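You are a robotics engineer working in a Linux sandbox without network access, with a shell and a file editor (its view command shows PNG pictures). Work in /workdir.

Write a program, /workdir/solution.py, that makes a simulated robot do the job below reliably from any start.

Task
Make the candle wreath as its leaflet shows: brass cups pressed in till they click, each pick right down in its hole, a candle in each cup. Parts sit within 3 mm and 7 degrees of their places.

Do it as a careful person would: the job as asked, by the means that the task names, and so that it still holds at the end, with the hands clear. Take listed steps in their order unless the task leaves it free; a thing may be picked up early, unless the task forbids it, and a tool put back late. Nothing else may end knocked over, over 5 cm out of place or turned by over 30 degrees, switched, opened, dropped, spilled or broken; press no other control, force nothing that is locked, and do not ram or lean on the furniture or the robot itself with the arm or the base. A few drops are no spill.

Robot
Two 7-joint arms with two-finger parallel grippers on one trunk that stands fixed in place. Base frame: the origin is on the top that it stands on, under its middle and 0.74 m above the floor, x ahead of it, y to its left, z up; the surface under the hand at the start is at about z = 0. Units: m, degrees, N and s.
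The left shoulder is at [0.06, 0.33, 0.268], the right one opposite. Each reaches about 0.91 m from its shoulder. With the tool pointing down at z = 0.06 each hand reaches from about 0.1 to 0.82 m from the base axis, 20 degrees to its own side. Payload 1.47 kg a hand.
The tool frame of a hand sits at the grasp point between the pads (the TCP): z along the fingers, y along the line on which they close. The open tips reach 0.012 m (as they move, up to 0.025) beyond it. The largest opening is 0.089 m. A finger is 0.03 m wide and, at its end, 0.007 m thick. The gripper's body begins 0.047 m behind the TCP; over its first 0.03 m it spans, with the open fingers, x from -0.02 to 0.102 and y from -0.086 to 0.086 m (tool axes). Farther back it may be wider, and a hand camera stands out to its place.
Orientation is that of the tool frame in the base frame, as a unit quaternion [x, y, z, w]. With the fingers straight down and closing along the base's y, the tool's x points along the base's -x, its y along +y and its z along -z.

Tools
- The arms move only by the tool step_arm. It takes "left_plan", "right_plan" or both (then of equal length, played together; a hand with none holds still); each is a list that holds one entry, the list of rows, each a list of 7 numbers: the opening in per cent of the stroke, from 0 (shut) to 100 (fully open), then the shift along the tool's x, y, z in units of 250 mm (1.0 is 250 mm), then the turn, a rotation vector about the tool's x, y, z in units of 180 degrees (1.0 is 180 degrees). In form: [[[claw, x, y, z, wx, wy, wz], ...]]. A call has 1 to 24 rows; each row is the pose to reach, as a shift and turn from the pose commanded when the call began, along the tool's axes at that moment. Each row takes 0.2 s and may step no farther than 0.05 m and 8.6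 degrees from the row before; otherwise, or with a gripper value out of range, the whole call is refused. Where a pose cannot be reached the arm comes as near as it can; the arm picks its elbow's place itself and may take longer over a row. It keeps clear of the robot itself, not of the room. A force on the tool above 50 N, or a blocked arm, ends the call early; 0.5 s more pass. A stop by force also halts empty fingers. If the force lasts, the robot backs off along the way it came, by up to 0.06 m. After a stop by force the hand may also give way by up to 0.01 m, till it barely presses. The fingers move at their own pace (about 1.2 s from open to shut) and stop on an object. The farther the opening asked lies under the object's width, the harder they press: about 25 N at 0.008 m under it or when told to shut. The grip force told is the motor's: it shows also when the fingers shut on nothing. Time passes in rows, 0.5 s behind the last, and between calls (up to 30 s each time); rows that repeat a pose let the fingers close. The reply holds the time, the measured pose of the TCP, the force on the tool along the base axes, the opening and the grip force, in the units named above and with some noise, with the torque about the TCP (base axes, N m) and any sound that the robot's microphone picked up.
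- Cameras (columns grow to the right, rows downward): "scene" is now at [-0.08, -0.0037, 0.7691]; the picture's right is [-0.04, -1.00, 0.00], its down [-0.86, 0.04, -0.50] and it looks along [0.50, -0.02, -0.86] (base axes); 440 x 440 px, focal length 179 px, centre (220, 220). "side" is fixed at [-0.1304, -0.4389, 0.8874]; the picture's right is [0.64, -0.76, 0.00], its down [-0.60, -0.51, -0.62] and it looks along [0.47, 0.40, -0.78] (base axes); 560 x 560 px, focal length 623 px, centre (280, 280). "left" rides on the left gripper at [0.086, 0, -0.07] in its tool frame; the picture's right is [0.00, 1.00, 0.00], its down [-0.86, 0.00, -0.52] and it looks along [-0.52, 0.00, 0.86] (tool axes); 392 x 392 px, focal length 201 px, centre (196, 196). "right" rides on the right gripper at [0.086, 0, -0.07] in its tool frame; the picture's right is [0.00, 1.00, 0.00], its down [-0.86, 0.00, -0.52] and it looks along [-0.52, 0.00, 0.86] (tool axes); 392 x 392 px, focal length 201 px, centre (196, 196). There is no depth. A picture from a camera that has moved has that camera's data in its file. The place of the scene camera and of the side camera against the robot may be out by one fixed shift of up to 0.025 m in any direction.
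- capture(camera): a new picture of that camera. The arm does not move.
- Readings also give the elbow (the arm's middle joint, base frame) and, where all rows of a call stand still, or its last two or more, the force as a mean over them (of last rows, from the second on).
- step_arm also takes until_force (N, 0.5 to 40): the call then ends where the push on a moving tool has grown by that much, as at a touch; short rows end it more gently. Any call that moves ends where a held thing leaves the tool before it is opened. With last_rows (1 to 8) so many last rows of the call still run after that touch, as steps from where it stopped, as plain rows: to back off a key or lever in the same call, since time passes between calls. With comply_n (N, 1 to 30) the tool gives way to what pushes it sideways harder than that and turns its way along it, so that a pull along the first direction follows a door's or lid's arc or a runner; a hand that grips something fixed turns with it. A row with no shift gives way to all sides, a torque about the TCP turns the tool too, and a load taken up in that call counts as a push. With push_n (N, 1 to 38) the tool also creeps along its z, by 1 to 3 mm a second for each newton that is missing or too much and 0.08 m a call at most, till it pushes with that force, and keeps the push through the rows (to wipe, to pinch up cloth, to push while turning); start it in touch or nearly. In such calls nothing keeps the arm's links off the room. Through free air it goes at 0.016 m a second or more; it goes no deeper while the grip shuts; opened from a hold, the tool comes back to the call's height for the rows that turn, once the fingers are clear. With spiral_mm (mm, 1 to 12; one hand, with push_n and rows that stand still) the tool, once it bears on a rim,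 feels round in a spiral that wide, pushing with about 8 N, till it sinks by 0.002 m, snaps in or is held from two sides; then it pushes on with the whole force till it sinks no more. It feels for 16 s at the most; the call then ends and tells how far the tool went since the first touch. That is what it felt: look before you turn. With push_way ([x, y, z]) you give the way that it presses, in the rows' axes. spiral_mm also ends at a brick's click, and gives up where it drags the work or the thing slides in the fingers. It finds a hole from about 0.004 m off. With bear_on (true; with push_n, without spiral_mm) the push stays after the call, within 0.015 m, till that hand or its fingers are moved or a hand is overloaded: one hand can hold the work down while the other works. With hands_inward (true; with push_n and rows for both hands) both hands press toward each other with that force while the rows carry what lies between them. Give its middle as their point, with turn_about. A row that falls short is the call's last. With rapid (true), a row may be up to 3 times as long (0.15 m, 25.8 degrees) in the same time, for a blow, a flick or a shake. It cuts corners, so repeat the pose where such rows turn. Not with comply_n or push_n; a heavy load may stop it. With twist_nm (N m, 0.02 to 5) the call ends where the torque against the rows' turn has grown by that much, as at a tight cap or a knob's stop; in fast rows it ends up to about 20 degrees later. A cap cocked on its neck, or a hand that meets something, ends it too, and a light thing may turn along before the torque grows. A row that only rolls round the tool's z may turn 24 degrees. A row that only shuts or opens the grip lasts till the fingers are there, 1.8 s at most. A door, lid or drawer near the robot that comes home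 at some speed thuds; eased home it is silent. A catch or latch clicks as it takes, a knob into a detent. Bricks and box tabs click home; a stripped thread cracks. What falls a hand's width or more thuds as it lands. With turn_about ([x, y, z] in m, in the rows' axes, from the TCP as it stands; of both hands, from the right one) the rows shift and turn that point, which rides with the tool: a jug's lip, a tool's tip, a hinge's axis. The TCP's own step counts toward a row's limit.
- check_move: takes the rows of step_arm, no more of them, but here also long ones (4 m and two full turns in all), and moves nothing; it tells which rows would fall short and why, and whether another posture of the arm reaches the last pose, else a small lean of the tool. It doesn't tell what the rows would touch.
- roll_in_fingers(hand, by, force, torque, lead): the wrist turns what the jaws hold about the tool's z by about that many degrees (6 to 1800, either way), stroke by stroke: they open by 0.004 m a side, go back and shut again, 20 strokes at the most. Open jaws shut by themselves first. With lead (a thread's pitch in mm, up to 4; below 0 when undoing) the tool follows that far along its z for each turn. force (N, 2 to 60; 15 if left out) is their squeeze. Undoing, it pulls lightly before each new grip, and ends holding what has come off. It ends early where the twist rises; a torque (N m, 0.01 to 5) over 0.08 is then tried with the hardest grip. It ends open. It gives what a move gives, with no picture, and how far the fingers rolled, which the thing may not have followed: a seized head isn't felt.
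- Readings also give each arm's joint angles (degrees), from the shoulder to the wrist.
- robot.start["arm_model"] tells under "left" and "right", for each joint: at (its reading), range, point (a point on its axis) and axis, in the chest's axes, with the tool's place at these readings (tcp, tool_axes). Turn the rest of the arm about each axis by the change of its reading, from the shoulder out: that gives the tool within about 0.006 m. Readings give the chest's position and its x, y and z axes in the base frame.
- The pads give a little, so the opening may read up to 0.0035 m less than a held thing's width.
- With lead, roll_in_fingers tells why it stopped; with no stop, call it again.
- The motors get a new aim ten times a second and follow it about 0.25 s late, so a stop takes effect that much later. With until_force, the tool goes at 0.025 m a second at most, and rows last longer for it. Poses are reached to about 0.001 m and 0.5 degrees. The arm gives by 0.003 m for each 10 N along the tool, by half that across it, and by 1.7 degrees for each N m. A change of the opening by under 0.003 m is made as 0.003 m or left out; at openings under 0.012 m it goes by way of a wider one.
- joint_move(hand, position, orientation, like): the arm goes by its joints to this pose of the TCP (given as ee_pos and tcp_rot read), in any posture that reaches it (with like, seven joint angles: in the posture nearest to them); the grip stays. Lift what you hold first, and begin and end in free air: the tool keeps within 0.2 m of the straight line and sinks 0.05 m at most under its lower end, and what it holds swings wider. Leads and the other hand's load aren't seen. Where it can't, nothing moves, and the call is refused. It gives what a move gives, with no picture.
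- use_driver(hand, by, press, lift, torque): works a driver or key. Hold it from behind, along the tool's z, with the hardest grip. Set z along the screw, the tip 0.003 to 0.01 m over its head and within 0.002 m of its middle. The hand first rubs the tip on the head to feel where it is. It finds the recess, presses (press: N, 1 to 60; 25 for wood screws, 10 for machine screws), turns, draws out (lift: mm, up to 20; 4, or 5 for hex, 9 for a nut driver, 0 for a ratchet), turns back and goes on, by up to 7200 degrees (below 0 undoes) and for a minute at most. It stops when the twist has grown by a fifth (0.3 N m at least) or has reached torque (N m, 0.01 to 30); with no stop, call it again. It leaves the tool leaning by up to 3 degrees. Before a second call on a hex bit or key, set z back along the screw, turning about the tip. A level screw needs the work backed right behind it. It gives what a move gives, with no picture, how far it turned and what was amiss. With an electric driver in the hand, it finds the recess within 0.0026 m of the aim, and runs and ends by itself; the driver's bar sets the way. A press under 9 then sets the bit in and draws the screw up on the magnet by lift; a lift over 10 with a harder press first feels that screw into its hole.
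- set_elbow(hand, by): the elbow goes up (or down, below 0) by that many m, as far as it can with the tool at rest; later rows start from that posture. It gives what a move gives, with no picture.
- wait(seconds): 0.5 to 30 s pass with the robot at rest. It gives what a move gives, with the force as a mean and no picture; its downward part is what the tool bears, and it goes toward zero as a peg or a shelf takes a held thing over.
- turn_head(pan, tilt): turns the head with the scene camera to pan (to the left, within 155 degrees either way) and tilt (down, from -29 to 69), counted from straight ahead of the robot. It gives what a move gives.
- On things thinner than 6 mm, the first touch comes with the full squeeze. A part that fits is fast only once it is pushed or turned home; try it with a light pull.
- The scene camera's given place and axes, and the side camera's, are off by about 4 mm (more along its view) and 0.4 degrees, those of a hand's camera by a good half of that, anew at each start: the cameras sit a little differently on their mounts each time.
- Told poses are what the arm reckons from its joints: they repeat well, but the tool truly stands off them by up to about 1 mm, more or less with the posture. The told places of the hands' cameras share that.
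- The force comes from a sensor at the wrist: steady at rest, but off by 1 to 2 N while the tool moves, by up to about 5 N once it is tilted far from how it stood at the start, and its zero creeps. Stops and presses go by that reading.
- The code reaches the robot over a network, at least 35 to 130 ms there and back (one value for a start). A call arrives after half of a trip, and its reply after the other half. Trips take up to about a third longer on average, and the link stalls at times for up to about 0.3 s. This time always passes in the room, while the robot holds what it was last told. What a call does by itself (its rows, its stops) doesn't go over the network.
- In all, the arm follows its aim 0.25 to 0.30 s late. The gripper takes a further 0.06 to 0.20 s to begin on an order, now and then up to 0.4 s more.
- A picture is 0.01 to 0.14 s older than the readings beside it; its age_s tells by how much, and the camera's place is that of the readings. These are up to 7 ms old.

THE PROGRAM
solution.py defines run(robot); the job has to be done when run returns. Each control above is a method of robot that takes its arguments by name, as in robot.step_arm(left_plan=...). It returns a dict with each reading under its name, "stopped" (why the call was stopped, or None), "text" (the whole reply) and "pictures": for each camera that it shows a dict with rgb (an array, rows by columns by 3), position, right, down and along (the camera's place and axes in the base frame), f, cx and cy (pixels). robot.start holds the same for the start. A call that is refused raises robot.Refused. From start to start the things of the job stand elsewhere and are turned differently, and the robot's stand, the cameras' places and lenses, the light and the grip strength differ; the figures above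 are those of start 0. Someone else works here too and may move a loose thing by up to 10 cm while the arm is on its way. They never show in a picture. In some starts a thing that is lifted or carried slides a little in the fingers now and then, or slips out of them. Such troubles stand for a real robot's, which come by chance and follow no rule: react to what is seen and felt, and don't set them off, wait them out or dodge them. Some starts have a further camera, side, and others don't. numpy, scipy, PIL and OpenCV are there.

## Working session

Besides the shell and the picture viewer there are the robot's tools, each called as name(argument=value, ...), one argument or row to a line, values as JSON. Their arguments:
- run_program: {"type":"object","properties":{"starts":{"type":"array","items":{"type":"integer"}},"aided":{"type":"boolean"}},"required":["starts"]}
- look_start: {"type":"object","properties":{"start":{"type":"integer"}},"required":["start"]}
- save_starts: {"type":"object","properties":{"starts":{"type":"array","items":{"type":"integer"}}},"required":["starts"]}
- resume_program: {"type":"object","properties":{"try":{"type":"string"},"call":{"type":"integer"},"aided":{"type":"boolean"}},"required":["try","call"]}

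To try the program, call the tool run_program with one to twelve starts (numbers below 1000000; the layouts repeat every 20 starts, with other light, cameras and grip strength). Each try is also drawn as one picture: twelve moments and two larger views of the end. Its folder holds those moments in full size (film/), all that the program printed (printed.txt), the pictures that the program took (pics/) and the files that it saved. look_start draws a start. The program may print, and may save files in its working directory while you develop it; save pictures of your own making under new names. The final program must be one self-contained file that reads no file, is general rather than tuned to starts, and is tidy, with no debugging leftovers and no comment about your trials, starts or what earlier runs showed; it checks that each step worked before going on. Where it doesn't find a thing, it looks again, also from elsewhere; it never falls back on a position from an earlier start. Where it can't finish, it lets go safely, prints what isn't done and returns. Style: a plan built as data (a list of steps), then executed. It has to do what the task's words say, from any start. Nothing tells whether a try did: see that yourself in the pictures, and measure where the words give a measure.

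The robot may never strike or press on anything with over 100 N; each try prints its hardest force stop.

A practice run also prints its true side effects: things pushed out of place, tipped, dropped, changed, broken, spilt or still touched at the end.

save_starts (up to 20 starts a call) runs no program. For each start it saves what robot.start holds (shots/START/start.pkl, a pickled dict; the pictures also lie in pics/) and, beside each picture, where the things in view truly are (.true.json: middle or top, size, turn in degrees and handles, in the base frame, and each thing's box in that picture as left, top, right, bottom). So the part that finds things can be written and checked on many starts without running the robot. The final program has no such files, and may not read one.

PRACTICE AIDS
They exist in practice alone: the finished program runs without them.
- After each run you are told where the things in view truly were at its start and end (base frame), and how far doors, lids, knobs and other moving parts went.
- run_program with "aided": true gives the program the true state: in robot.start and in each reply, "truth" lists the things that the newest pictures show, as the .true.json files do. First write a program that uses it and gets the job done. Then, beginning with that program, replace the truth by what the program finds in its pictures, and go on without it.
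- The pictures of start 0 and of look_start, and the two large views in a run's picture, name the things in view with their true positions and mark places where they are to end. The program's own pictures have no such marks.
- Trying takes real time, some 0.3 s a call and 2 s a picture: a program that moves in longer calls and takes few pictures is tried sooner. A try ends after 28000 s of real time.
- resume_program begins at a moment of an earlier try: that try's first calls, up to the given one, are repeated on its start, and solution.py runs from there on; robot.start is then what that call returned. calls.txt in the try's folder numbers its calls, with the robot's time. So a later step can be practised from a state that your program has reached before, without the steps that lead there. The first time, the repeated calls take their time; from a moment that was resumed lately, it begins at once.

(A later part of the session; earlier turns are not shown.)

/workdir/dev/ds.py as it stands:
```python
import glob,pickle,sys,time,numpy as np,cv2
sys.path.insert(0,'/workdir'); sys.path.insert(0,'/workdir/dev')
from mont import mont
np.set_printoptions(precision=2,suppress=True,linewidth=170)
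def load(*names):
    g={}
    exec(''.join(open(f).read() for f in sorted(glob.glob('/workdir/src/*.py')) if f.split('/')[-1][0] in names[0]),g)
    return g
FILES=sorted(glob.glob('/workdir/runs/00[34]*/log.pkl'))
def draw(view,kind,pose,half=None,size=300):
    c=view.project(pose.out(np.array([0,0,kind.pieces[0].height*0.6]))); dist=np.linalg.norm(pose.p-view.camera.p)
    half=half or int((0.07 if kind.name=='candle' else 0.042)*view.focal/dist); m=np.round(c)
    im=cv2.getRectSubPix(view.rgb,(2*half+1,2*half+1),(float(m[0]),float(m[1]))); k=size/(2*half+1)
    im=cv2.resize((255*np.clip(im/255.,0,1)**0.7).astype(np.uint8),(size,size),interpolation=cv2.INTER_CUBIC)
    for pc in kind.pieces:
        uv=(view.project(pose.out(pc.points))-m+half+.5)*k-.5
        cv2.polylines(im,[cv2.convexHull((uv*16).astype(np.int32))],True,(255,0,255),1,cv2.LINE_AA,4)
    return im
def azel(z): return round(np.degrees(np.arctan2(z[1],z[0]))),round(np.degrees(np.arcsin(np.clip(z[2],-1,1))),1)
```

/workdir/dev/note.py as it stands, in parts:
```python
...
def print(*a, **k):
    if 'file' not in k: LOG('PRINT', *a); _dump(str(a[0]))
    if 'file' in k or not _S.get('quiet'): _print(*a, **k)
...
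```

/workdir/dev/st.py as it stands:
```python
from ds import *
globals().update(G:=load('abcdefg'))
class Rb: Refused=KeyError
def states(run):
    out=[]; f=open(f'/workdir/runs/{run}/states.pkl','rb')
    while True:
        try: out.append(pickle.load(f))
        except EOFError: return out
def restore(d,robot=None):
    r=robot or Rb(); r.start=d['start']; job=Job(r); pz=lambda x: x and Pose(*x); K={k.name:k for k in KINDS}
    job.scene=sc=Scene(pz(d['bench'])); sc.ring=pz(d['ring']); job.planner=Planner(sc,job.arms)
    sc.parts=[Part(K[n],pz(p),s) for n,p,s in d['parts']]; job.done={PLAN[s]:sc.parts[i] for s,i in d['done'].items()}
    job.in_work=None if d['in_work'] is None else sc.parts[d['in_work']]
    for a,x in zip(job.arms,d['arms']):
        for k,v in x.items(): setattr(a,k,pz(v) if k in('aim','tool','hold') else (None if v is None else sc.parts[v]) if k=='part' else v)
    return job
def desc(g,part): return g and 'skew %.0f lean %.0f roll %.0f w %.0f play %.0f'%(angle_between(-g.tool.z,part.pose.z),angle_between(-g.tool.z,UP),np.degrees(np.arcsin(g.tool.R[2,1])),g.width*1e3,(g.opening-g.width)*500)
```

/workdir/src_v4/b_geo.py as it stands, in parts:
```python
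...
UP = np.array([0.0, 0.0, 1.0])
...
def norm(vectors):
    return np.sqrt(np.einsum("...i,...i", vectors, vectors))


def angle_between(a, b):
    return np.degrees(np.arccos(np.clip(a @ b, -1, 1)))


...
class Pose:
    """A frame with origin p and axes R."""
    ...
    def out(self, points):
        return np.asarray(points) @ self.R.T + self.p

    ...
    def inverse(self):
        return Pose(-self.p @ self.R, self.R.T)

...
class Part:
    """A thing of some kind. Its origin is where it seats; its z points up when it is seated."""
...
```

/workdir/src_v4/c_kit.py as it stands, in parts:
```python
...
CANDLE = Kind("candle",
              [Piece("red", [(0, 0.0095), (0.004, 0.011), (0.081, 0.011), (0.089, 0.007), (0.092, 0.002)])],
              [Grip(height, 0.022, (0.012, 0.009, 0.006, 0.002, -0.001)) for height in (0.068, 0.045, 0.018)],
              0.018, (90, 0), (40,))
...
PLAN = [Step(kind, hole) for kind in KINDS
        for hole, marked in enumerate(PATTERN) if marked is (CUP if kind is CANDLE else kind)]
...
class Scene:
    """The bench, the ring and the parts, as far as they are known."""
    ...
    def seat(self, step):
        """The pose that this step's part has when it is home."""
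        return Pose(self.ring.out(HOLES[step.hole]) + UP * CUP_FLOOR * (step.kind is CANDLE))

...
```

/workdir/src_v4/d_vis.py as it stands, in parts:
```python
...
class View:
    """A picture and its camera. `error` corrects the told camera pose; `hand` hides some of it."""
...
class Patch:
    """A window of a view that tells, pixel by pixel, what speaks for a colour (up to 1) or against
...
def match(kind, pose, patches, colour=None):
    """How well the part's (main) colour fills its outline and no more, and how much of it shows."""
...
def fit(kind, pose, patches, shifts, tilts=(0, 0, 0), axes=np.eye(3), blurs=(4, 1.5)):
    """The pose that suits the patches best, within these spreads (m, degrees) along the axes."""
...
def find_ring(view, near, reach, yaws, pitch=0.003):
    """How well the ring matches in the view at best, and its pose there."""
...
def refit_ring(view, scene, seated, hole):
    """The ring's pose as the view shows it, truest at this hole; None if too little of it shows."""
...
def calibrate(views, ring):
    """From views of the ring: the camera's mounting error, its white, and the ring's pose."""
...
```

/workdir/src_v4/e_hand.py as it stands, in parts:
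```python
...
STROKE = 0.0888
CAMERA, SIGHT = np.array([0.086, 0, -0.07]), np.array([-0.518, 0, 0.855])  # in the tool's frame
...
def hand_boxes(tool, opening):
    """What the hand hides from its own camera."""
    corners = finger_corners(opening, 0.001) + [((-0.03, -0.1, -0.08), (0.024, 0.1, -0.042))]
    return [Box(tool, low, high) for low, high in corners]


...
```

View /workdir/v/m.png

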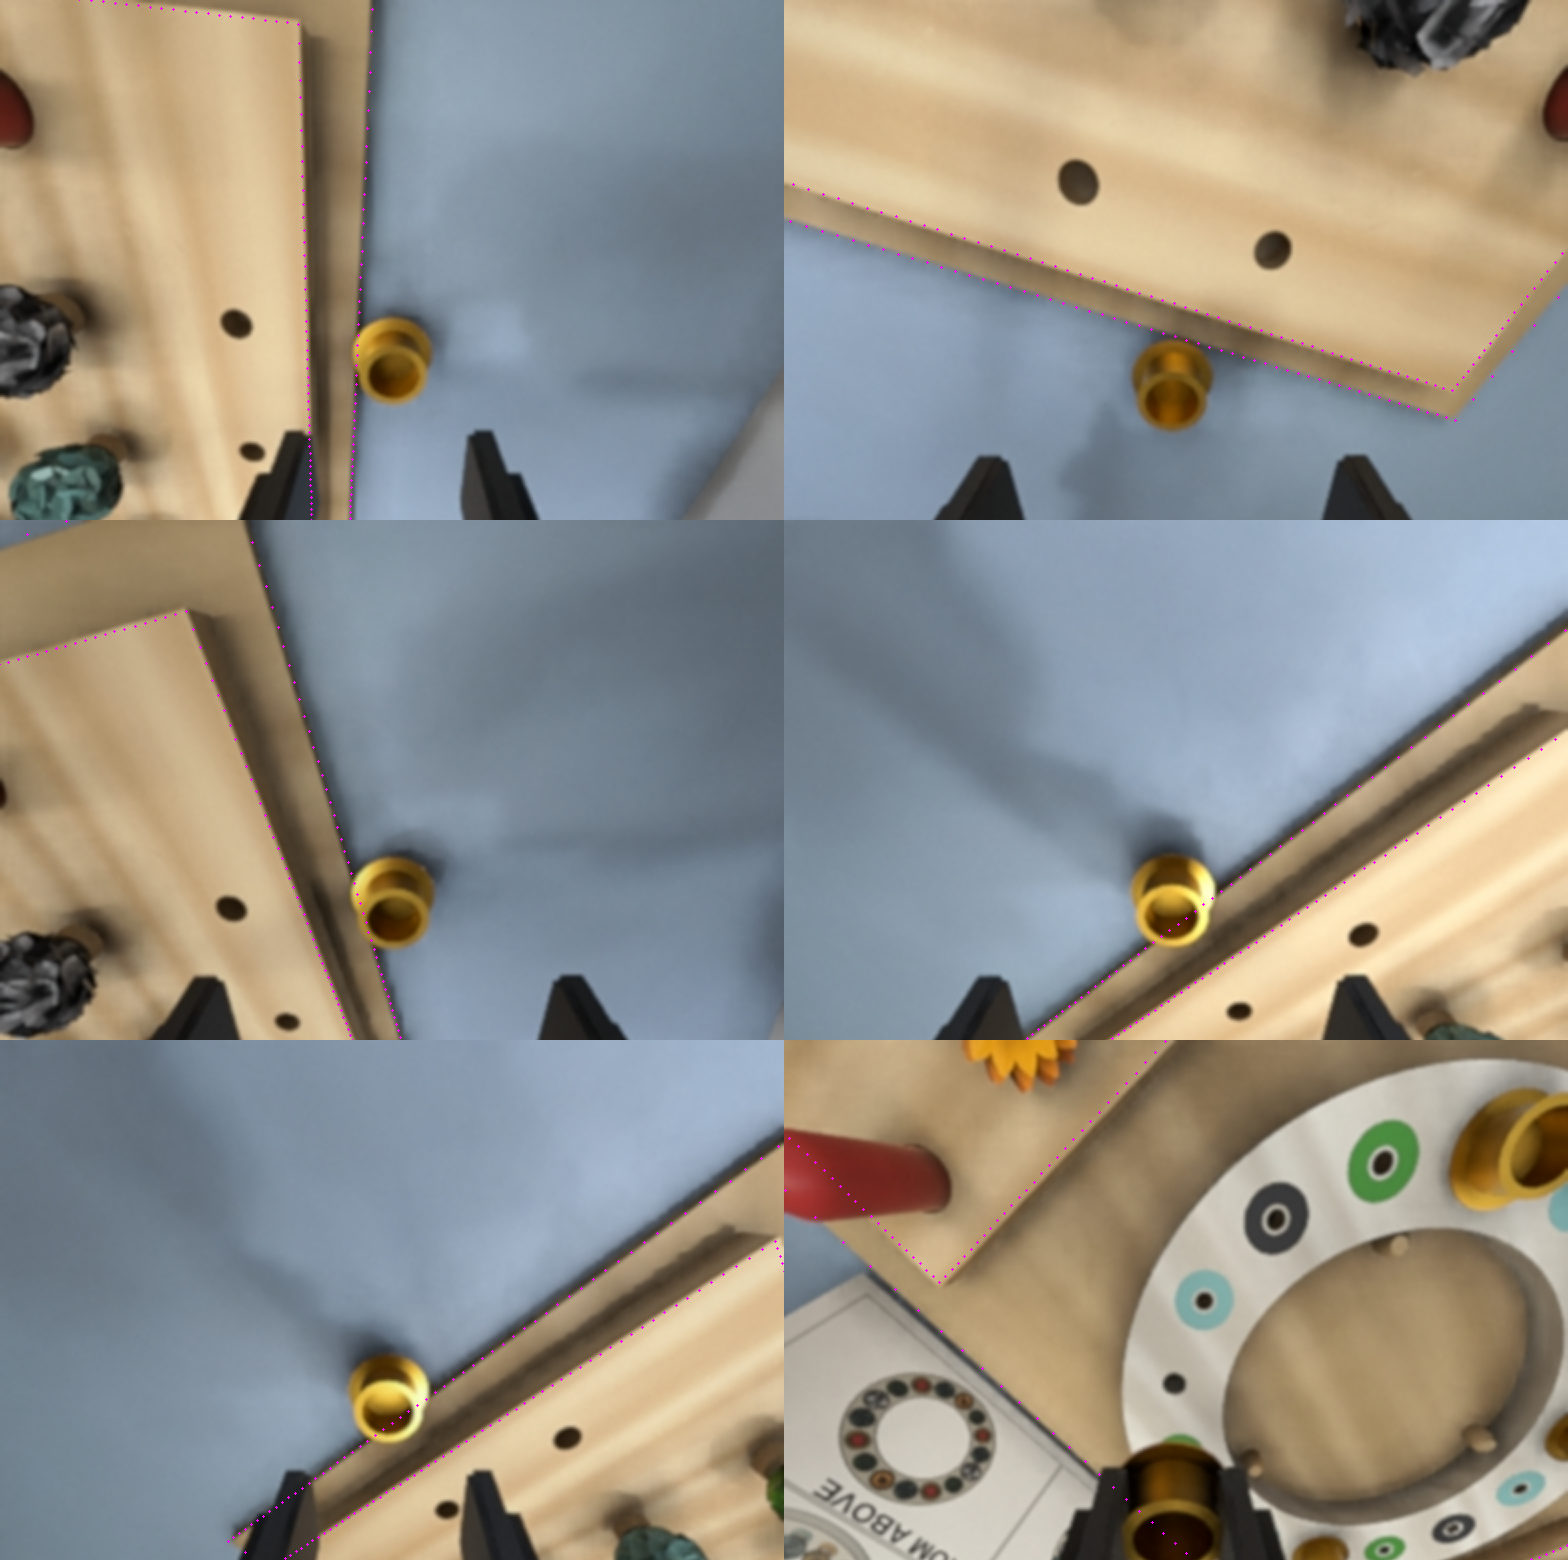

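```bash
cd /workdir; export OMP_NUM_THREADS=1; cat > dev/t52.py <<'E'
from st import *
import json
MOUNT=Pose(CAMERA,np.column_stack([(0,1,0),(-0.855,0,-0.518),SIGHT]))
def load_view(f,err=np.zeros(6),white=200.):
    j=json.load(open(f[:-4]+'.json')); j['rgb']=cv2.imread(f)[...,::-1]; v=View(j,err,white); v.hand=hand_boxes(v.told@MOUNT.inverse(),STROKE); return v
def setup(run):
    F=sorted(glob.glob(f'/workdir/runs/{run}/pics/*_left.png'))[1:]
    views=[load_view(f) for f in F[:4]]
    ring=find_ring(views[1],(0.36,0),0.15,[0])[1]; err,white,ring=calibrate(views,ring)
    sc=Scene(ring); views=[load_view(f,err,white) for f in F[-4:]]
    done={s:Part(s.kind,sc.seat(s),'placed') for s in PLAN}; sc.parts=list(done.values())
    for v in views:
        r=refit_ring(v,sc,{s.hole:p for s,p in done.items() if s.kind is not CANDLE},4)
        if r:
            sc.ring=r
            for s,p in done.items(): p.pose=sc.seat(s)
    return sc,done,views
if __name__=='__main__':
  for run in sorted(glob.glob('/workdir/runs/016_*')):
    run=run.split('/')[-1]; sc,done,views=setup(run); out=[]; t=time.time()
    for s,p in done.items():
        P=[Patch(v,sc,p,0.015) for v in views]
        pose=fit(p.kind,p.pose,P,(0.002,0.002,0.008),(3,3,0) if s.kind is CANDLE else (0,0,0)); q=match(p.kind,pose,P); d=(pose.p-p.pose.p)*1e3
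        out.append('%s%d %.1f/%.1f/%.0f/%.2f'%(s.kind.name[:2],s.hole,d[2],norm(d[:2]),angle_between(pose.z,UP),q.score))
    print(run,' | '.join(out),'%.0fs'%(time.time()-t),flush=True)
E
python dev/t52.py
```

```text
016_start40 br2 1.9/0.5/0/0.88 | br6 0.7/0.2/0/0.90 | br10 1.0/0.7/0/0.88 | br14 2.1/0.6/0/0.93 | bo3 0.0/0.5/0/0.93 | bo7 -0.4/0.7/0/0.95 | bo11 0.2/0.1/0/0.94 | bo15 0.0/0.4/0/0.94 | eu1 0.1/0.5/0/0.93 | eu5 0.3/0.1/0/0.93 | eu9 -0.6/0.8/0/0.89 | eu13 -0.2/1.0/0/0.93 | su0 -1.1/0.6/0/0.86 | su8 -0.3/1.7/0/0.90 | po4 -0.8/0.5/0/0.86 | po12 -0.2/1.1/0/0.86 | ca2 1.3/0.9/1/0.87 | ca6 0.6/0.5/0/0.86 | ca10 1.0/2.6/2/0.88 | ca14 3.4/2.8/3/0.86 14s
016_start41 br2 2.2/1.0/0/0.91 | br6 1.2/1.0/0/0.90 | br10 3.1/0.9/0/0.92 | br14 1.7/0.7/0/0.94 | bo3 0.2/1.5/0/0.95 | bo7 -0.8/0.8/0/0.95 | bo11 0.2/1.0/0/0.94 | bo15 0.1/1.6/0/0.94 | eu1 0.3/1.1/0/0.91 | eu5 0.2/1.0/0/0.91 | eu9 -0.8/1.6/0/0.88 | eu13 0.2/1.8/0/0.90 | su0 0.3/1.2/0/0.88 | su8 0.2/0.8/0/0.90 | po4 -0.0/1.4/0/0.87 | po12 -0.2/1.4/0/0.86 | ca2 1.3/2.9/2/0.87 | ca6 0.8/1.0/0/0.87 | ca10 2.5/1.5/1/0.88 | ca14 2.0/3.9/3/0.86 13s
016_start43 br2 1.5/0.5/0/0.88 | br6 1.0/0.7/0/0.88 | br10 1.4/1.1/0/0.89 | br14 0.9/0.2/0/0.92 | bo3 -0.2/0.6/0/0.94 | bo7 -0.6/0.5/0/0.95 | bo11 0.1/0.1/0/0.94 | bo15 0.4/0.4/0/0.94 | eu1 0.4/1.3/0/0.90 | eu5 -0.1/0.8/0/0.90 | eu9 -0.8/1.1/0/0.88 | eu13 -0.0/1.5/0/0.91 | su0 0.2/0.5/0/0.89 | su8 0.5/0.5/0/0.90 | po4 -0.3/0.9/0/0.83 | po12 0.0/0.9/0/0.85 | ca2 1.4/3.2/2/0.87 | ca6 0.7/1.2/1/0.86 | ca10 1.7/0.4/1/0.87 | ca14 2.0/1.0/1/0.86 13s
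016_start45 br2 1.7/1.5/0/0.88 | br6 1.0/1.1/0/0.89 | br10 2.4/1.1/0/0.90 | br14 1.3/1.1/0/0.92 | bo3 0.2/1.4/0/0.93 | bo7 -0.4/0.8/0/0.94 | bo11 0.3/0.7/0/0.95 | bo15 0.3/1.4/0/0.94 | eu1 0.4/1.9/0/0.91 | eu5 -0.0/1.5/0/0.91 | eu9 -0.7/1.1/0/0.89 | eu13 0.4/2.0/0/0.91 | su0 0.3/1.7/0/0.88 | su8 0.4/0.9/0/0.90 | po4 -0.5/1.3/0/0.84 | po12 -0.3/1.3/0/0.85 | ca2 1.2/3.6/2/0.86 | ca6 2.8/3.7/3/0.84 | ca10 1.8/1.6/2/0.88 | ca14 1.9/2.3/1/0.85 11s
016_start47 br2 2.2/0.8/0/0.85 | br6 0.7/0.5/0/0.86 | br10 1.4/1.1/0/0.88 | br14 1.0/0.5/0/0.89 | bo3 -0.3/0.8/0/0.93 | bo7 -0.8/0.5/0/0.95 | bo11 -0.2/0.4/0/0.93 | bo15 -0.2/1.2/0/0.93 | eu1 0.5/1.7/0/0.92 | eu5 -0.1/1.2/0/0.93 | eu9 -1.1/1.5/0/0.90 | eu13 -0.3/1.5/0/0.91 | su0 -1.0/1.5/0/0.89 | su8 -0.1/1.4/0/0.91 | po4 -0.5/1.1/0/0.84 | po12 -0.6/1.3/0/0.84 | ca2 1.4/3.7/2/0.87 | ca6 0.1/1.1/0/0.86 | ca10 1.3/1.7/2/0.87 | ca14 1.2/3.1/1/0.86 12s
016_start48 br2 2.4/1.2/0/0.86 | br6 1.1/1.1/0/0.88 | br10 1.9/1.0/0/0.90 | br14 1.4/0.6/0/0.92 | bo3 0.1/2.0/0/0.93 | bo7 -0.8/0.9/0/0.94 | bo11 -0.0/0.7/0/0.95 | bo15 0.3/1.5/0/0.94 | eu1 0.9/2.3/0/0.92 | eu5 -0.1/1.5/0/0.89 | eu9 -0.9/1.8/0/0.87 | eu13 -0.1/1.7/0/0.89 | su0 -0.0/1.3/0/0.88 | su8 -0.0/1.3/0/0.87 | po4 -0.0/1.4/0/0.81 | po12 -0.5/1.3/0/0.81 | ca2 1.8/3.2/2/0.85 | ca6 1.4/4.0/3/0.84 | ca10 1.3/2.1/2/0.87 | ca14 2.1/2.3/2/0.85 12s
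016_start49 br2 1.5/0.5/0/0.88 | br6 1.2/0.9/0/0.87 | br10 1.9/0.6/0/0.90 | br14 0.8/0.3/0/0.91 | bo3 0.1/1.4/0/0.94 | bo7 -0.9/0.7/0/0.95 | bo11 -0.1/0.1/0/0.95 | bo15 -0.2/0.6/0/0.94 | eu1 0.5/0.9/0/0.90 | eu5 0.2/1.1/0/0.90 | eu9 -0.7/0.9/0/0.88 | eu13 -0.7/0.4/0/0.91 | su0 -0.8/0.5/0/0.86 | su8 -0.6/0.3/0/0.88 | po4 0.0/0.8/0/0.84 | po12 -0.9/0.9/0/0.84 | ca2 1.5/2.9/2/0.87 | ca6 1.1/3.5/2/0.86 | ca10 0.5/2.8/2/0.88 | ca14 1.2/0.6/0/0.85 12s
016_start51 br2 1.9/0.6/0/0.90 | br6 1.1/0.7/0/0.89 | br10 3.9/11.9/0/0.66 | br14 1.2/0.3/0/0.94 | bo3 0.0/1.3/0/0.94 | bo7 -0.6/1.0/0/0.95 | bo11 0.1/0.8/0/0.85 | bo15 0.2/1.4/0/0.95 | eu1 0.5/1.0/0/0.92 | eu5 -0.0/1.1/0/0.92 | eu9 -0.8/1.5/0/0.89 | eu13 -0.0/1.1/0/0.93 | su0 -0.3/0.4/0/0.86 | su8 -0.3/1.1/0/0.90 | po4 -0.1/1.0/0/0.84 | po12 0.2/1.1/0/0.86 | ca2 1.5/3.5/3/0.87 | ca6 0.7/1.8/1/0.87 | ca10 16.5/3.4/6/0.94 | ca14 1.2/0.5/0/0.87 13s
016_start52 br2 2.6/1.0/0/0.86 | br6 2.2/0.6/0/0.86 | br10 2.4/1.2/0/0.90 | br14 1.2/0.5/0/0.91 | bo3 0.1/1.4/0/0.93 | bo7 -0.4/0.6/0/0.94 | bo11 0.2/0.7/0/0.93 | bo15 -0.5/1.5/0/0.96 | eu1 0.4/1.9/0/0.92 | eu5 -0.3/0.5/0/0.91 | eu9 -0.8/2.2/0/0.90 | eu13 -0.1/1.8/0/0.91 | su0 -0.3/1.2/0/0.88 | su8 0.5/0.6/0/0.90 | po4 -0.5/1.3/0/0.82 | po12 -0.1/1.4/0/0.84 | ca2 1.9/4.8/3/0.87 | ca6 2.6/2.8/2/0.84 | ca10 2.0/1.1/2/0.87 | ca14 1.2/1.8/1/0.84 12s
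016_start54 br2 2.3/0.5/0/0.87 | br6 1.9/0.3/0/0.88 | br10 2.1/1.2/0/0.88 | br14 1.6/0.5/0/0.91 | bo3 -0.0/1.3/0/0.93 | bo7 -0.8/0.4/0/0.94 | bo11 -0.0/0.1/0/0.94 | bo15 0.1/1.6/0/0.95 | eu1 0.3/1.1/0/0.92 | eu5 -0.4/0.5/0/0.90 | eu9 -1.1/1.9/0/0.88 | eu13 -0.1/2.1/0/0.92 | su0 -0.1/0.7/0/0.88 | su8 -0.4/0.9/0/0.91 | po4 -0.5/0.9/0/0.86 | po12 -0.3/1.3/0/0.86 | ca2 1.1/2.6/2/0.86 | ca6 2.6/2.4/2/0.84 | ca10 0.9/1.1/1/0.88 | ca14 1.4/0.7/0/0.86 13s
016_start56 br2 1.8/1.0/0/0.83 | br6 1.1/0.8/0/0.82 | br10 2.4/1.5/0/0.87 | br14 1.5/0.8/0/0.89 | bo3 0.3/1.3/0/0.94 | bo7 -0.5/0.4/0/0.94 | bo11 0.5/0.9/0/0.94 | bo15 0.3/1.9/0/0.94 | eu1 0.8/1.3/0/0.92 | eu5 -0.1/0.8/0/0.91 | eu9 -1.1/1.9/0/0.88 | eu13 0.2/1.2/0/0.90 | su0 0.6/1.6/0/0.89 | su8 0.7/1.1/0/0.90 | po4 -0.7/1.0/0/0.82 | po12 0.2/1.9/0/0.85 | ca2 1.7/2.2/2/0.86 | ca6 0.9/1.5/0/0.86 | ca10 1.6/2.5/2/0.88 | ca14 2.2/3.8/1/0.85 12s
016_start58 br2 3.1/0.7/0/0.82 | br6 0.6/0.7/0/0.84 | br10 2.7/1.2/0/0.87 | br14 1.5/0.6/0/0.89 | bo3 0.2/1.4/0/0.93 | bo7 -0.8/0.3/0/0.93 | bo11 -0.1/0.6/0/0.94 | bo15 -0.1/1.2/0/0.95 | eu1 -0.2/1.6/0/0.92 | eu5 0.1/0.2/0/0.92 | eu9 -1.5/1.7/0/0.89 | eu13 -0.5/1.6/0/0.90 | su0 0.5/1.4/0/0.89 | su8 -0.0/1.1/0/0.89 | po4 0.0/1.0/0/0.87 | po12 -0.4/1.2/0/0.86 | ca2 2.2/4.1/3/0.86 | ca6 0.5/0.3/0/0.86 | ca10 1.5/1.5/2/0.87 | ca14 1.9/3.1/2/0.84 12s
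```

```bash
cd /workdir; ls; ls src dev; wc -l src/*.py; cat build.sh; cat src/g_job.py
```

```text
build.sh
dev
pics
runs
shots
solution.py
src
src_v1
src_v2
src_v3
src_v4
start0
v
dev:
D.pkl
D2.pkl
E.pkl
cases.py
d0_left.npy
ds.py
ex.py
ex10.py
ex11.py
ex12.py
ex2.py
ex3.py
ex4.py
ex5.py
ex6.py
ex7.py
ex8.py
ex9.py
ex_lib.py
explore_base.py
fit0.pkl
fit1.pkl
geo1.py
geo2.py
geo3.py
kin.py
mont.py
mont2.py
note.py
room.py
samples.pkl
st.py
sub.py
t1.py
t10.py
t11.py
t12.py
t13.py
t14.py
t15.py
t16.py
t17.py
t18.py
t2.py
t20.py
t21.py
t22.py
t23.py
t24.py
t25.py
t26.py
t27.py
t28.py
t29.py
t3.py
t30.py
t31.py
t32.py
t33.py
t34.py
t35.py
t36.py
t4.py
t40.py
t41.py
t42.py
t43.py
t44.py
t45.py
t46.py
t47.py
t48.py
t49.py
t5.py
t50.py
t51.py
t52.py
t6.py
t7.py
t8.py
t9.py

src:
a_head.py
b_geo.py
c_kit.py
d_vis.py
e_hand.py
f_plan.py
g_job.py
   14 src/a_head.py
  126 src/b_geo.py
  148 src/c_kit.py
  329 src/d_vis.py
  173 src/e_hand.py
  212 src/f_plan.py
  470 src/g_job.py
 1472 total
#!/bin/bash
# dev build: with the development log; "final": without
cd /workdir
if [ "$1" = final ]; then cat src/*.py | grep -v '^ *NOTE(' > solution.py; else cat src/*.py dev/note.py $1 > solution.py; fi
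python -c "import ast;ast.parse(open('solution.py').read())" && wc -l solution.py
# ---------------------------------------------------------------------------------- the job

# Where the camera on the ring's left is aimed to see the ring, as (x, y, distance, yaw) ...
RING_VIEWS = [(0, 0.03, 0.23, 270), (0.02, 0, 0.23, 180), (0, -0.04, 0.29, 100), (-0.02, 0, 0.23, 35)]
# ... and to see the rest of that half of the table.
LOOKOUTS = [(0, 0.27, 0.3, 90), (0, 0.36, 0.3, 270), (0, 0.05, 0.3, 180), (-0.16, 0.12, 0.32, 150),
            (0.12, 0.42, 0.32, 30), (-0.12, 0.5, 0.32, 180), (0, 0.1, 0.27, 270), (0.02, 0.1, 0.27, 40),
            (0, 0.25, 0.27, 180), (-0.25, 0.2, 0.36, 180), (0.2, 0.3, 0.34, 60)]
# Where a part is set down, one after the other, to feel for its hole.
PECKS = sorted((0.0034 * np.array([a + b / 2, 0.866 * b, 0]) for a in range(-2, 3) for b in range(-2, 3)
                if abs(a + b) < 3), key=lambda peck: (round(norm(peck) / 0.0034), np.arctan2(*peck[:2])))
TRIES = 12  # for each step


class Job:
    def __init__(self, robot):
        self.robot, self.arms = robot, [Arm(robot, "left"), Arm(robot, "right")]
        self.scene = self.planner = None
        self.done = {}  # the part of each finished step
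        self.in_work = None  # the part that is being dealt with, till that has gone well
        self.troubles = []  # where the parts lay that setbacks came with

    # Moving

    def travel(self, arm, goal):
        if norm(arm.tool.p - goal.p) > 0.008 or np.abs(arm.tool.R - goal.R).max() > 0.1:
            for pose, joints in self.planner.route(arm, goal):
                arm.jump(pose, joints)

    def park(self, arm):
        self.travel(arm, self.planner.home(arm))

    def arm_for(self, point):
        """The arm on this point's side, with the other one out of its way."""
        arm, other = self.arms if self.scene.bench.into(point)[1] > 0 else self.arms[::-1]
        self.park(other)
        return arm

    def look_at(self, arm, x, y, distance, yaw):
        target = self.scene.bench.out((x, arm.side * y, 0.03))
        for change in (0, 20, -20, 45, -45):
            pose = self.planner.viewpoint(arm, target, distance, arm.side * (yaw + change))
            if pose:
                self.travel(arm, pose)
                return arm.look()
        return None

    def ring_views(self, arm, extra):
        views = [self.look_at(arm, x, y, distance + extra, yaw) for x, y, distance, yaw in RING_VIEWS]
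        return [view for view in views if view]

    # Finding the ring and the parts

    def pictures_of_table(self):
        """The first pictures, and then new ones with the hands and the head turned about."""
        yield self.robot.start["pictures"].values()
        for angle in (35, -70):
            for arm in self.arms:
                arm.line(Pose(arm.aim.p + UP * 0.03, turn("z", arm.side * angle) @ arm.aim.R), force=10)
            if "head pan, tilt" in self.robot.start:
                self.robot.turn_head(pan=np.sign(angle) * 20.0, tilt=60.0)
            yield [self.robot.capture(camera=name)["pictures"][name] for name in self.robot.start["pictures"]]

    def find_bench(self):
        for pictures in self.pictures_of_table():
            found = [find_ring(View(picture), (0.4, 0), 0.35, range(-45, 46, 5)) for picture in pictures]
            score, bench = max(found, key=lambda sighting: sighting[0])
            if score > 0.4:
                return bench
        raise Setback("the ring isn't to be seen")

    def survey(self):
        self.scene = Scene(self.find_bench())
        self.planner = Planner(self.scene, self.arms)
        self.scene.parts = self.racked_parts()  # to keep clear of, till the racks have been seen
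        for arm in self.arms:
            self.park(arm)
        rings = []
        for arm in self.arms:
            views, result = [], None
            for extra in (0, 0.04):
                if not result:
                    views += self.ring_views(arm, extra)
                    result = calibrate(views, self.scene.ring)
            if not result:
                raise Setback(f"the {arm.name} camera can't make out the ring's marks")
            arm.camera_error, arm.white, ring = result
            rings.append(ring)
            self.park(arm)
        yaw = np.mean([ring.yaw for ring in rings])
        self.scene = self.planner.scene = Scene(Pose(np.mean([ring.p for ring in rings], 0), turn("z", yaw)))
        self.scene.parts = self.racked_parts()
        views = {}
        for arm in self.arms:
            views[arm] = [view for lookout in LOOKOUTS[:2] if (view := self.look_at(arm, *lookout))]
            self.park(arm)
        self.scene.parts = [part for part in self.scene.parts if self.shows(part, sum(views.values(), []))]
        for arm in self.arms[::-1]:
            self.take_stock(views[arm], [])
        self.search(self.scene.bench.p)

    def racked_parts(self):
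        return [Part(kind, Pose(self.scene.bench.out((x, side * y, z))), "racked")
                for side in (1, -1) for kind, (x, y, z) in RACK]

    def shows(self, part, views):
        """Whether the part stands in its pose in the near views that have a say."""
        near = [view for view in views if norm(view.camera.p - part.centre) < 0.45]
        matches = [match(part.kind, part.pose, [Patch(view, self.scene, part)]) for view in near]
        scores = [quality.score for quality in matches if quality.seen > 0.4]
        return bool(scores) and np.mean(scores) > 0.55

    def missing(self):
        return [kind for kind in KINDS if sum(part.kind is kind for part in self.scene.parts)
                < sum(step.kind is kind for step in PLAN)]

    def search(self, near):
        """Look over the table, the nearest places first, till no part is missing."""
        lookouts = sorted(itertools.product(self.arms, LOOKOUTS), key=lambda pair: norm(
            self.scene.bench.out((pair[1][0], pair[0].side * pair[1][1], 0)) - near))
        examined = []
        for arm, lookout in lookouts:
            if self.missing():
                self.park(self.arms[1 - self.arms.index(arm)])
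                arm.set_jaws(STROKE)
                view = self.look_at(arm, *lookout)
                self.take_stock([view] if view else [], examined)

    def take_stock(self, views, examined):
        """Look closely at whatever in these views has the colour of a missing part."""
        for view in views:
            patch = Patch(view, self.scene) if self.missing() else None
            for colour in {kind.colour for kind in self.missing()}:
                for point in blobs(patch, colour, self.scene):
                    kinds = [kind for kind in self.missing() if kind.colour == colour]
                    known = [part.centre for part in self.scene.parts if part.kind.colour == colour]
                    if kinds and all(norm((point - other)[:2]) > 0.025 for other in examined + known):
                        examined.append(point)
                        self.examine(point, kinds)

    def examine(self, point, kinds):
        """Look at a point from three sides, and add the part of these kinds that lies there, if any."""
        arm = self.arm_for(point)
        arm.set_jaws(STROKE)
        views = []
        for pose in self.planner.viewpoints(arm, point, 0.25 if CANDLE in kinds else 0.175):
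            self.travel(arm, pose)
            views.append(arm.look())
        if not views:
            return None
        fits = [(kind, *fit_loose(kind, point, views, self.scene)) for kind in kinds]
        kind, pose, quality, _ = max(fits, key=lambda result: result[3])
        NOTE("examine", kind, pose, quality, views, point)
        if quality.score < 0.6 or quality.seen < 0.5:
            return None
        part = Part(kind, pose)
        sockets = [other.pose for other in self.racked_parts()] + [self.scene.seat(step) for step in PLAN]
        upright = Pose(part.centre - UP * kind.pieces[0].height)
        if any(norm(socket.p - upright.p) < 0.006 for socket in sockets) \
                and (kind in BALL_PICKS or angle_between(pose.z, UP) < 15):
            part.state, part.pose = "racked", upright
        elif kind is CANDLE:
            part.state = "loose" if quality.score > 0.9 else "unsure"
        elif kind is not CUP:
            stem = match(kind, pose, [Patch(view, self.scene, part) for view in views], "wood")
            NOTE("stem", stem)
            part.state = "loose" if stem.score > 0.6 and stem.seen > 0.4 else "unsure"
        self.scene.parts.append(part)
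        return part

    # Handling a part

    def pick_up(self, arm, part, grasp):
        """Look at the part once more from just before the grasp, take it and lift it."""
        hold = grasp.tool.inverse() @ part.pose
        self.travel(arm, grasp.tool.shifted(-grasp.tool.z * HOVER))
        arm.set_jaws(grasp.opening)
        patches = [Patch(arm.look(), self.scene, part)]
        if part.state == "racked":
            pose = fit(part.kind, part.pose, patches, (0.0015, 0.0015, 0))
        else:
            pose = fit(part.kind, part.pose, patches, (0.001, 0.001, 0.0004), (1, 1, 1))
        quality = match(part.kind, pose, patches)
        NOTE("pick", part, pose, quality, patches[0].view)
        self.planner.failed.append(grasp.tool)
        if quality.score < 0.5 and quality.seen > 0.3 or norm(pose.p - part.pose.p) > 0.004:
            raise Setback(f"the {part.kind.name} isn't where it was")
        if quality.score > 0.6:
            part.pose = pose
        tool = Pose(part.pose.p - grasp.tool.R @ hold.p, grasp.tool.R)
        arm.line(tool.shifted(-tool.z * 0.045))
        if arm.line(tool, 0.004, force=5):
            raise Setback(f"the fingers met something on their way to the {part.kind.name}")
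        arm.set_jaws(0)
        NOTE("grip", arm, part)
        if not -0.005 < arm.opening - grasp.width < 0.003:
            raise Setback(f"the fingers didn't close on the {part.kind.name}")
        self.planner.failed.pop()
        lift = 0.085 if part.state == "racked" else 0.06
        arm.take(part)
        arm.hold.p[1] -= (arm.hold.out(UP * part.kind.pieces[0].height))[1] * 0.8  # the jaws centre it
        arm.line(arm.aim.shifted(UP * lift), 0.008)

    def look_in_hand(self, arm, view):
        """Bring the held part's pose in the hand up to date."""
        part, across = arm.part, arm.tool.R[:, 1]
        axes = np.column_stack([np.cross(across, UP), across, UP])
        patches = [Patch(view, self.scene, part)]
        sight = view.camera.p - part.centre
        slide = 0.004 if angle_between(sight / norm(sight), UP) > 28 else 0  # it doesn't show from above
        pose = fit(part.kind, part.pose, patches, (0.0005, 0.0004, slide), (1, 2, 0), axes)
        quality = match(part.kind, pose, patches)
        NOTE("hand", arm, part, pose, quality, view)
        if quality.score > 0.5 and quality.seen > 0.2:
            part.pose, arm.hold = pose, arm.tool.inverse() @ pose

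    def lay_down(self, arm):
        """Lay the held part on the free table, and see how it came to lie."""
        part = arm.part
        tool = self.planner.laying(arm, part, arm.hold, arm.width)
        if not tool:
            raise Setback(f"there is no place to lay the {part.kind.name}")
        self.travel(arm, tool.shifted(UP * 0.05))
        if not arm.line(tool.shifted(UP * 0.012), 0.004, force=4):
            arm.line(tool.shifted(UP * -0.008), 0.001, force=2.5)
        NOTE("lay", arm, part, tool)
        arm.let_go(arm.width + 0.012)
        arm.line(arm.aim.shifted(-tool.z * HOVER), 0.008)
        self.scene.parts.remove(part)
        return self.examine(part.centre, [part.kind])

    def move_ring(self, ring):
        self.scene.ring = ring
        for step, part in self.done.items():
            part.pose = self.scene.seat(step)

    def follow_ring(self, view, hole):
        """Bring the ring's pose up to date, as it may have crept. True if the view shows it."""
        seated = {step.hole: part for step, part in self.done.items() if step.kind is not CANDLE}
        ring = refit_ring(view, self.scene, seated, hole)
        NOTE("seat", hole, ring)
        if ring:
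            self.move_ring(ring)
        return bool(ring)

    def find_ring_anew(self, arm, hole):
        """Look for the ring round its last place. Gives the views that were taken."""
        last, views = self.scene.ring, self.ring_views(arm, 0.04)
        sightings = [find_ring(view, last.p, 0.12, last.yaw + np.arange(-40, 41, 4)) for view in views]
        for ring in [last] + [ring for _, ring in sorted(sightings, key=lambda sighting: -sighting[0])]:
            self.move_ring(ring)
            if sum(self.follow_ring(view, hole) for view in views) > len(views) / 2:
                return views
        self.move_ring(last)
        raise Setback("the ring isn't to be seen")

    def line_up(self, arm, step):
        """Bring the held part over its hole, and see how both stand. Gives the tool's pose that seats it."""
        for _ in range(3):
            expected = self.scene.seat(step)
            tool = self.planner.putting(arm, arm.part, arm.hold, expected, arm.width)
            if not tool:
                raise Setback(f"there is no room to seat the {step.kind.name}")
            self.travel(arm, tool.shifted(UP * (HOVER + 0.01)))
            view = arm.look()
            self.look_in_hand(arm, view)
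            if not self.follow_ring(view, step.hole):
                self.find_ring_anew(arm, step.hole)
            seat = self.scene.seat(step)
            if norm(seat.p - expected.p) < 0.005:
                upright = Rotation.align_vectors([UP], [arm.part.pose.z])[0].as_matrix() @ arm.tool.R
                tool = Pose(seat.p - upright @ arm.hold.p, upright)
                self.travel(arm, tool.shifted(UP * (HOVER + 0.01)))
                return tool
        raise Setback("the ring doesn't stay in its place")

    def feel_in(self, arm, tool):
        """Lower the held part. Where it meets the rim, wiggle it lightly, and firmly for as long as it
        sinks; else try beside. True once it is in."""
        def height():
            return (arm.tool.p - tool.p)[2]

        sink, rims = arm.part.kind.sink, []
        for peck in PECKS:
            if not arm.line(tool.shifted(peck + UP * (max(rims + [sink]) + 0.005)), force=6):
                arm.line(tool.shifted(peck - UP * 0.008), 0.0013, force=5)
            NOTE("touch", arm, tool)
            if height() > sink + 0.015:
                return False
            level = max(height(), rims[-1] if rims else sink)
            rims.append(height())
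            for force in (3.5, 7, 7):
                if height() < 0.3 * sink or force > 5 and height() > level - 0.0015:
                    break
                level = height() if force > 5 else level
                arm.wiggle(force)
                NOTE("wiggle", arm, tool)
            if height() < 0.65 * sink or height() < rims[-1] - 0.65 * sink:
                return True
            if height() < rims[0] - 0.004:
                return False  # it gives way in the fingers
            arm.line(arm.aim.shifted(UP * (max(rims + [sink]) + 0.005 - height())))
        return False

    def insert(self, arm, step):
        """Put the held part in its hole, press a cup till it clicks, and let go."""
        part, arm.heard = arm.part, ""
        tool = self.line_up(arm, step)
        if not self.feel_in(arm, tool):
            raise Setback(f"the {part.kind.name} didn't find its hole")
        for force in (18, 30):
            if "pop" in arm.heard or step.kind is CUP and "snap" not in arm.heard:
                arm.line(arm.aim.shifted(UP * -0.016), 0.001, force=force)
                NOTE("press", arm, tool)
        arm.let_go(arm.width + 0.009)
        part.pose = self.scene.seat(step)
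        arm.line(arm.aim.shifted(-tool.z * HOVER), 0.008)

    def is_seated(self, arm, part):
        if part.kind is CUP and "snap" in arm.heard:
            return True
        patches = [Patch(arm.look(), self.scene, part)]
        pose = fit(part.kind, part.pose, patches, (0.0005, 0.0005, 0.005))
        quality = match(part.kind, pose, patches)
        NOTE("check", part, pose, quality, patches[0].view)
        return quality.score > 0.6 and (part.kind is CANDLE or abs(pose.p[2] - part.pose.p[2]) < 0.005)

    def blockers(self, part):
        """The neighbours that hem the part in, the nearest first."""
        gaps = {other: other.distance(part.centre) for other in self.scene.parts
                if other is not part and (other.kind is not CUP or other.state != "placed")}
        near = sorted((other for other in gaps if gaps[other] < 0.08), key=gaps.get)
        if near and next(self.planner.grasps(self.arm_for(part.centre), part, False, near), None):
            yield from near

    def lay_aside(self, part):
        """Lay the part on the free table; where it is hemmed in, lay a neighbour there instead."""
        for other in itertools.chain([part], self.blockers(part)):
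            arm = self.arm_for(other.centre)
            grasp = self.planner.grasp_to_lay(arm, other)
            if grasp:
                self.done = {step: seated for step, seated in self.done.items() if seated is not other}
                self.in_work = other
                self.pick_up(arm, other, grasp)
                laid = self.lay_down(arm)
                self.in_work = other if not laid else None if other is part else part
                return
        raise Setback(f"there is no way to take the {part.kind.name}")

    # Carrying out the plan

    def clear_hands(self):
        """After a setback: draw the hands back, and lay down what they still hold."""
        for arm in self.arms:
            if arm.part and arm.opening < arm.width - 0.006:
                arm.part.state, arm.part = "fallen", None
            if not arm.part and arm.jaws == 0:
                arm.set_jaws(arm.opening + 0.009)
            if arm.tool.p[2] < 0.13:
                arm.line(arm.aim.shifted((UP if arm.part else -arm.tool.z) * 0.06), 0.008, force=10)
            if arm.part:
                self.lay_down(arm)

    def recover(self):
        """Free the hands, and find the part again that was last dealt with."""
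        self.clear_hands()
        part = self.in_work
        if part in self.scene.parts:
            self.scene.parts.remove(part)
            if part.state != "fallen":
                self.examine(part.centre, [part.kind])
        self.search(part.centre)
        self.in_work = None

    def next_part(self, step):
        """Any part that has strayed onto the board, and else the handiest one for this step."""
        def setbacks(part):
            return sum(norm(part.centre - point) < 0.02 for point in self.troubles)

        for part in self.scene.parts:
            on_board = np.all(np.abs(self.scene.bench.into(part.centre)[:2]) < (0.165, 0.39))
            if on_board and part.state in ("loose", "unsure") and setbacks(part) < 3:
                return part
        free = [part for part in self.scene.parts if part.kind is step.kind and part.state != "placed"]
        return min(free, key=lambda part: setbacks(part) // 2 + norm(part.centre - self.scene.seat(step).p),
                   default=None)

    def attempt(self, step):
        """Bring a part home, or else into a pose from which that can be done."""
        if self.in_work:
            self.recover()
        if not self.next_part(step):
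            self.search(self.scene.bench.p)
        NOTE("attempt")
        self.in_work = part = self.next_part(step)
        if not part:
            raise Setback(f"no {step.kind.name} is in sight")
        self.troubles.append(part.centre)
        seat, ready = self.scene.seat(step), part.kind is step.kind and part.state != "unsure"
        if ready and part.kind is not CUP and part.state == "racked" and norm(part.pose.p - seat.p) < 0.005:
            self.tick_off(step, part)
        elif ready and (grasp := self.planner.grasp_to_seat(arm := self.arm_for(part.centre), part, seat)):
            self.pick_up(arm, part, grasp)
            self.insert(arm, step)
            if not self.is_seated(arm, part):
                raise Setback(f"the {part.kind.name} doesn't sit right")
            self.tick_off(step, part)
        else:
            self.lay_aside(part)
        self.troubles.pop()

    def tick_off(self, step, part):
        part.state, part.pose = "placed", self.scene.seat(step)
        self.done[step], self.in_work = part, None

    def execute(self, plan):
        """Work at the first open step of the plan, till none is left that can be done."""
        tries = Counter()
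        while steps := [step for step in plan if step not in self.done and tries[step] < TRIES
                        and (step.kind is not CANDLE or Step(CUP, step.hole) in self.done)]:
            tries[steps[0]] += 1
            NOTE("step", steps[0])
            self.guarded(self.attempt, steps[0])

    def inspect(self):
        """Look the wreath over, and open each step again whose part isn't in its place."""
        arm = self.arm_for(self.scene.bench.out((0, 0.1, 0)))
        arm.set_jaws(STROKE)
        views = self.find_ring_anew(arm, 4)
        for step, part in list(self.done.items()):
            NOTE("inspect", step, part, views)
            if step.kind is not CUP and not self.shows(part, views):
                self.scene.parts.remove(self.done.pop(step))

    def set_down(self, arm):
        """Lower whatever the arm still holds till it touches, and let it go there."""
        if arm.part:
            arm.line(arm.aim.shifted(-UP * arm.part.points[:, 2].min()), force=3)
            arm.let_go(arm.width + 0.012)
            arm.line(arm.aim.shifted(-arm.tool.z * HOVER), force=10)

    def stand_clear(self):
        """Leave both hands empty and out of the way, as far as that can be done."""
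        self.guarded(self.clear_hands)
        for action, arm in itertools.product((self.set_down, self.park), self.arms):
            self.guarded(action, arm)

    def guarded(self, action, *arguments):
        """Do the action; if it goes wrong in any way, say so. True if it went well."""
        try:
            action(*arguments)
        except Exception as trouble:
            NOTE("trouble", trouble)
            print(f"Setback: {trouble}.")
            return False
        return True


def run(robot):
    job = Job(robot)
    NOTE("start", job)
    if any(job.guarded(job.survey) for _ in range(3)):
        job.execute(PLAN)
        if len(job.done) == len(PLAN) and job.guarded(job.inspect):
            job.execute(PLAN)
        job.stand_clear()
    for step in PLAN:
        if step not in job.done:
            print(f"Not done: the {step.kind.name} at hole {step.hole}.")
    NOTE("end")
```

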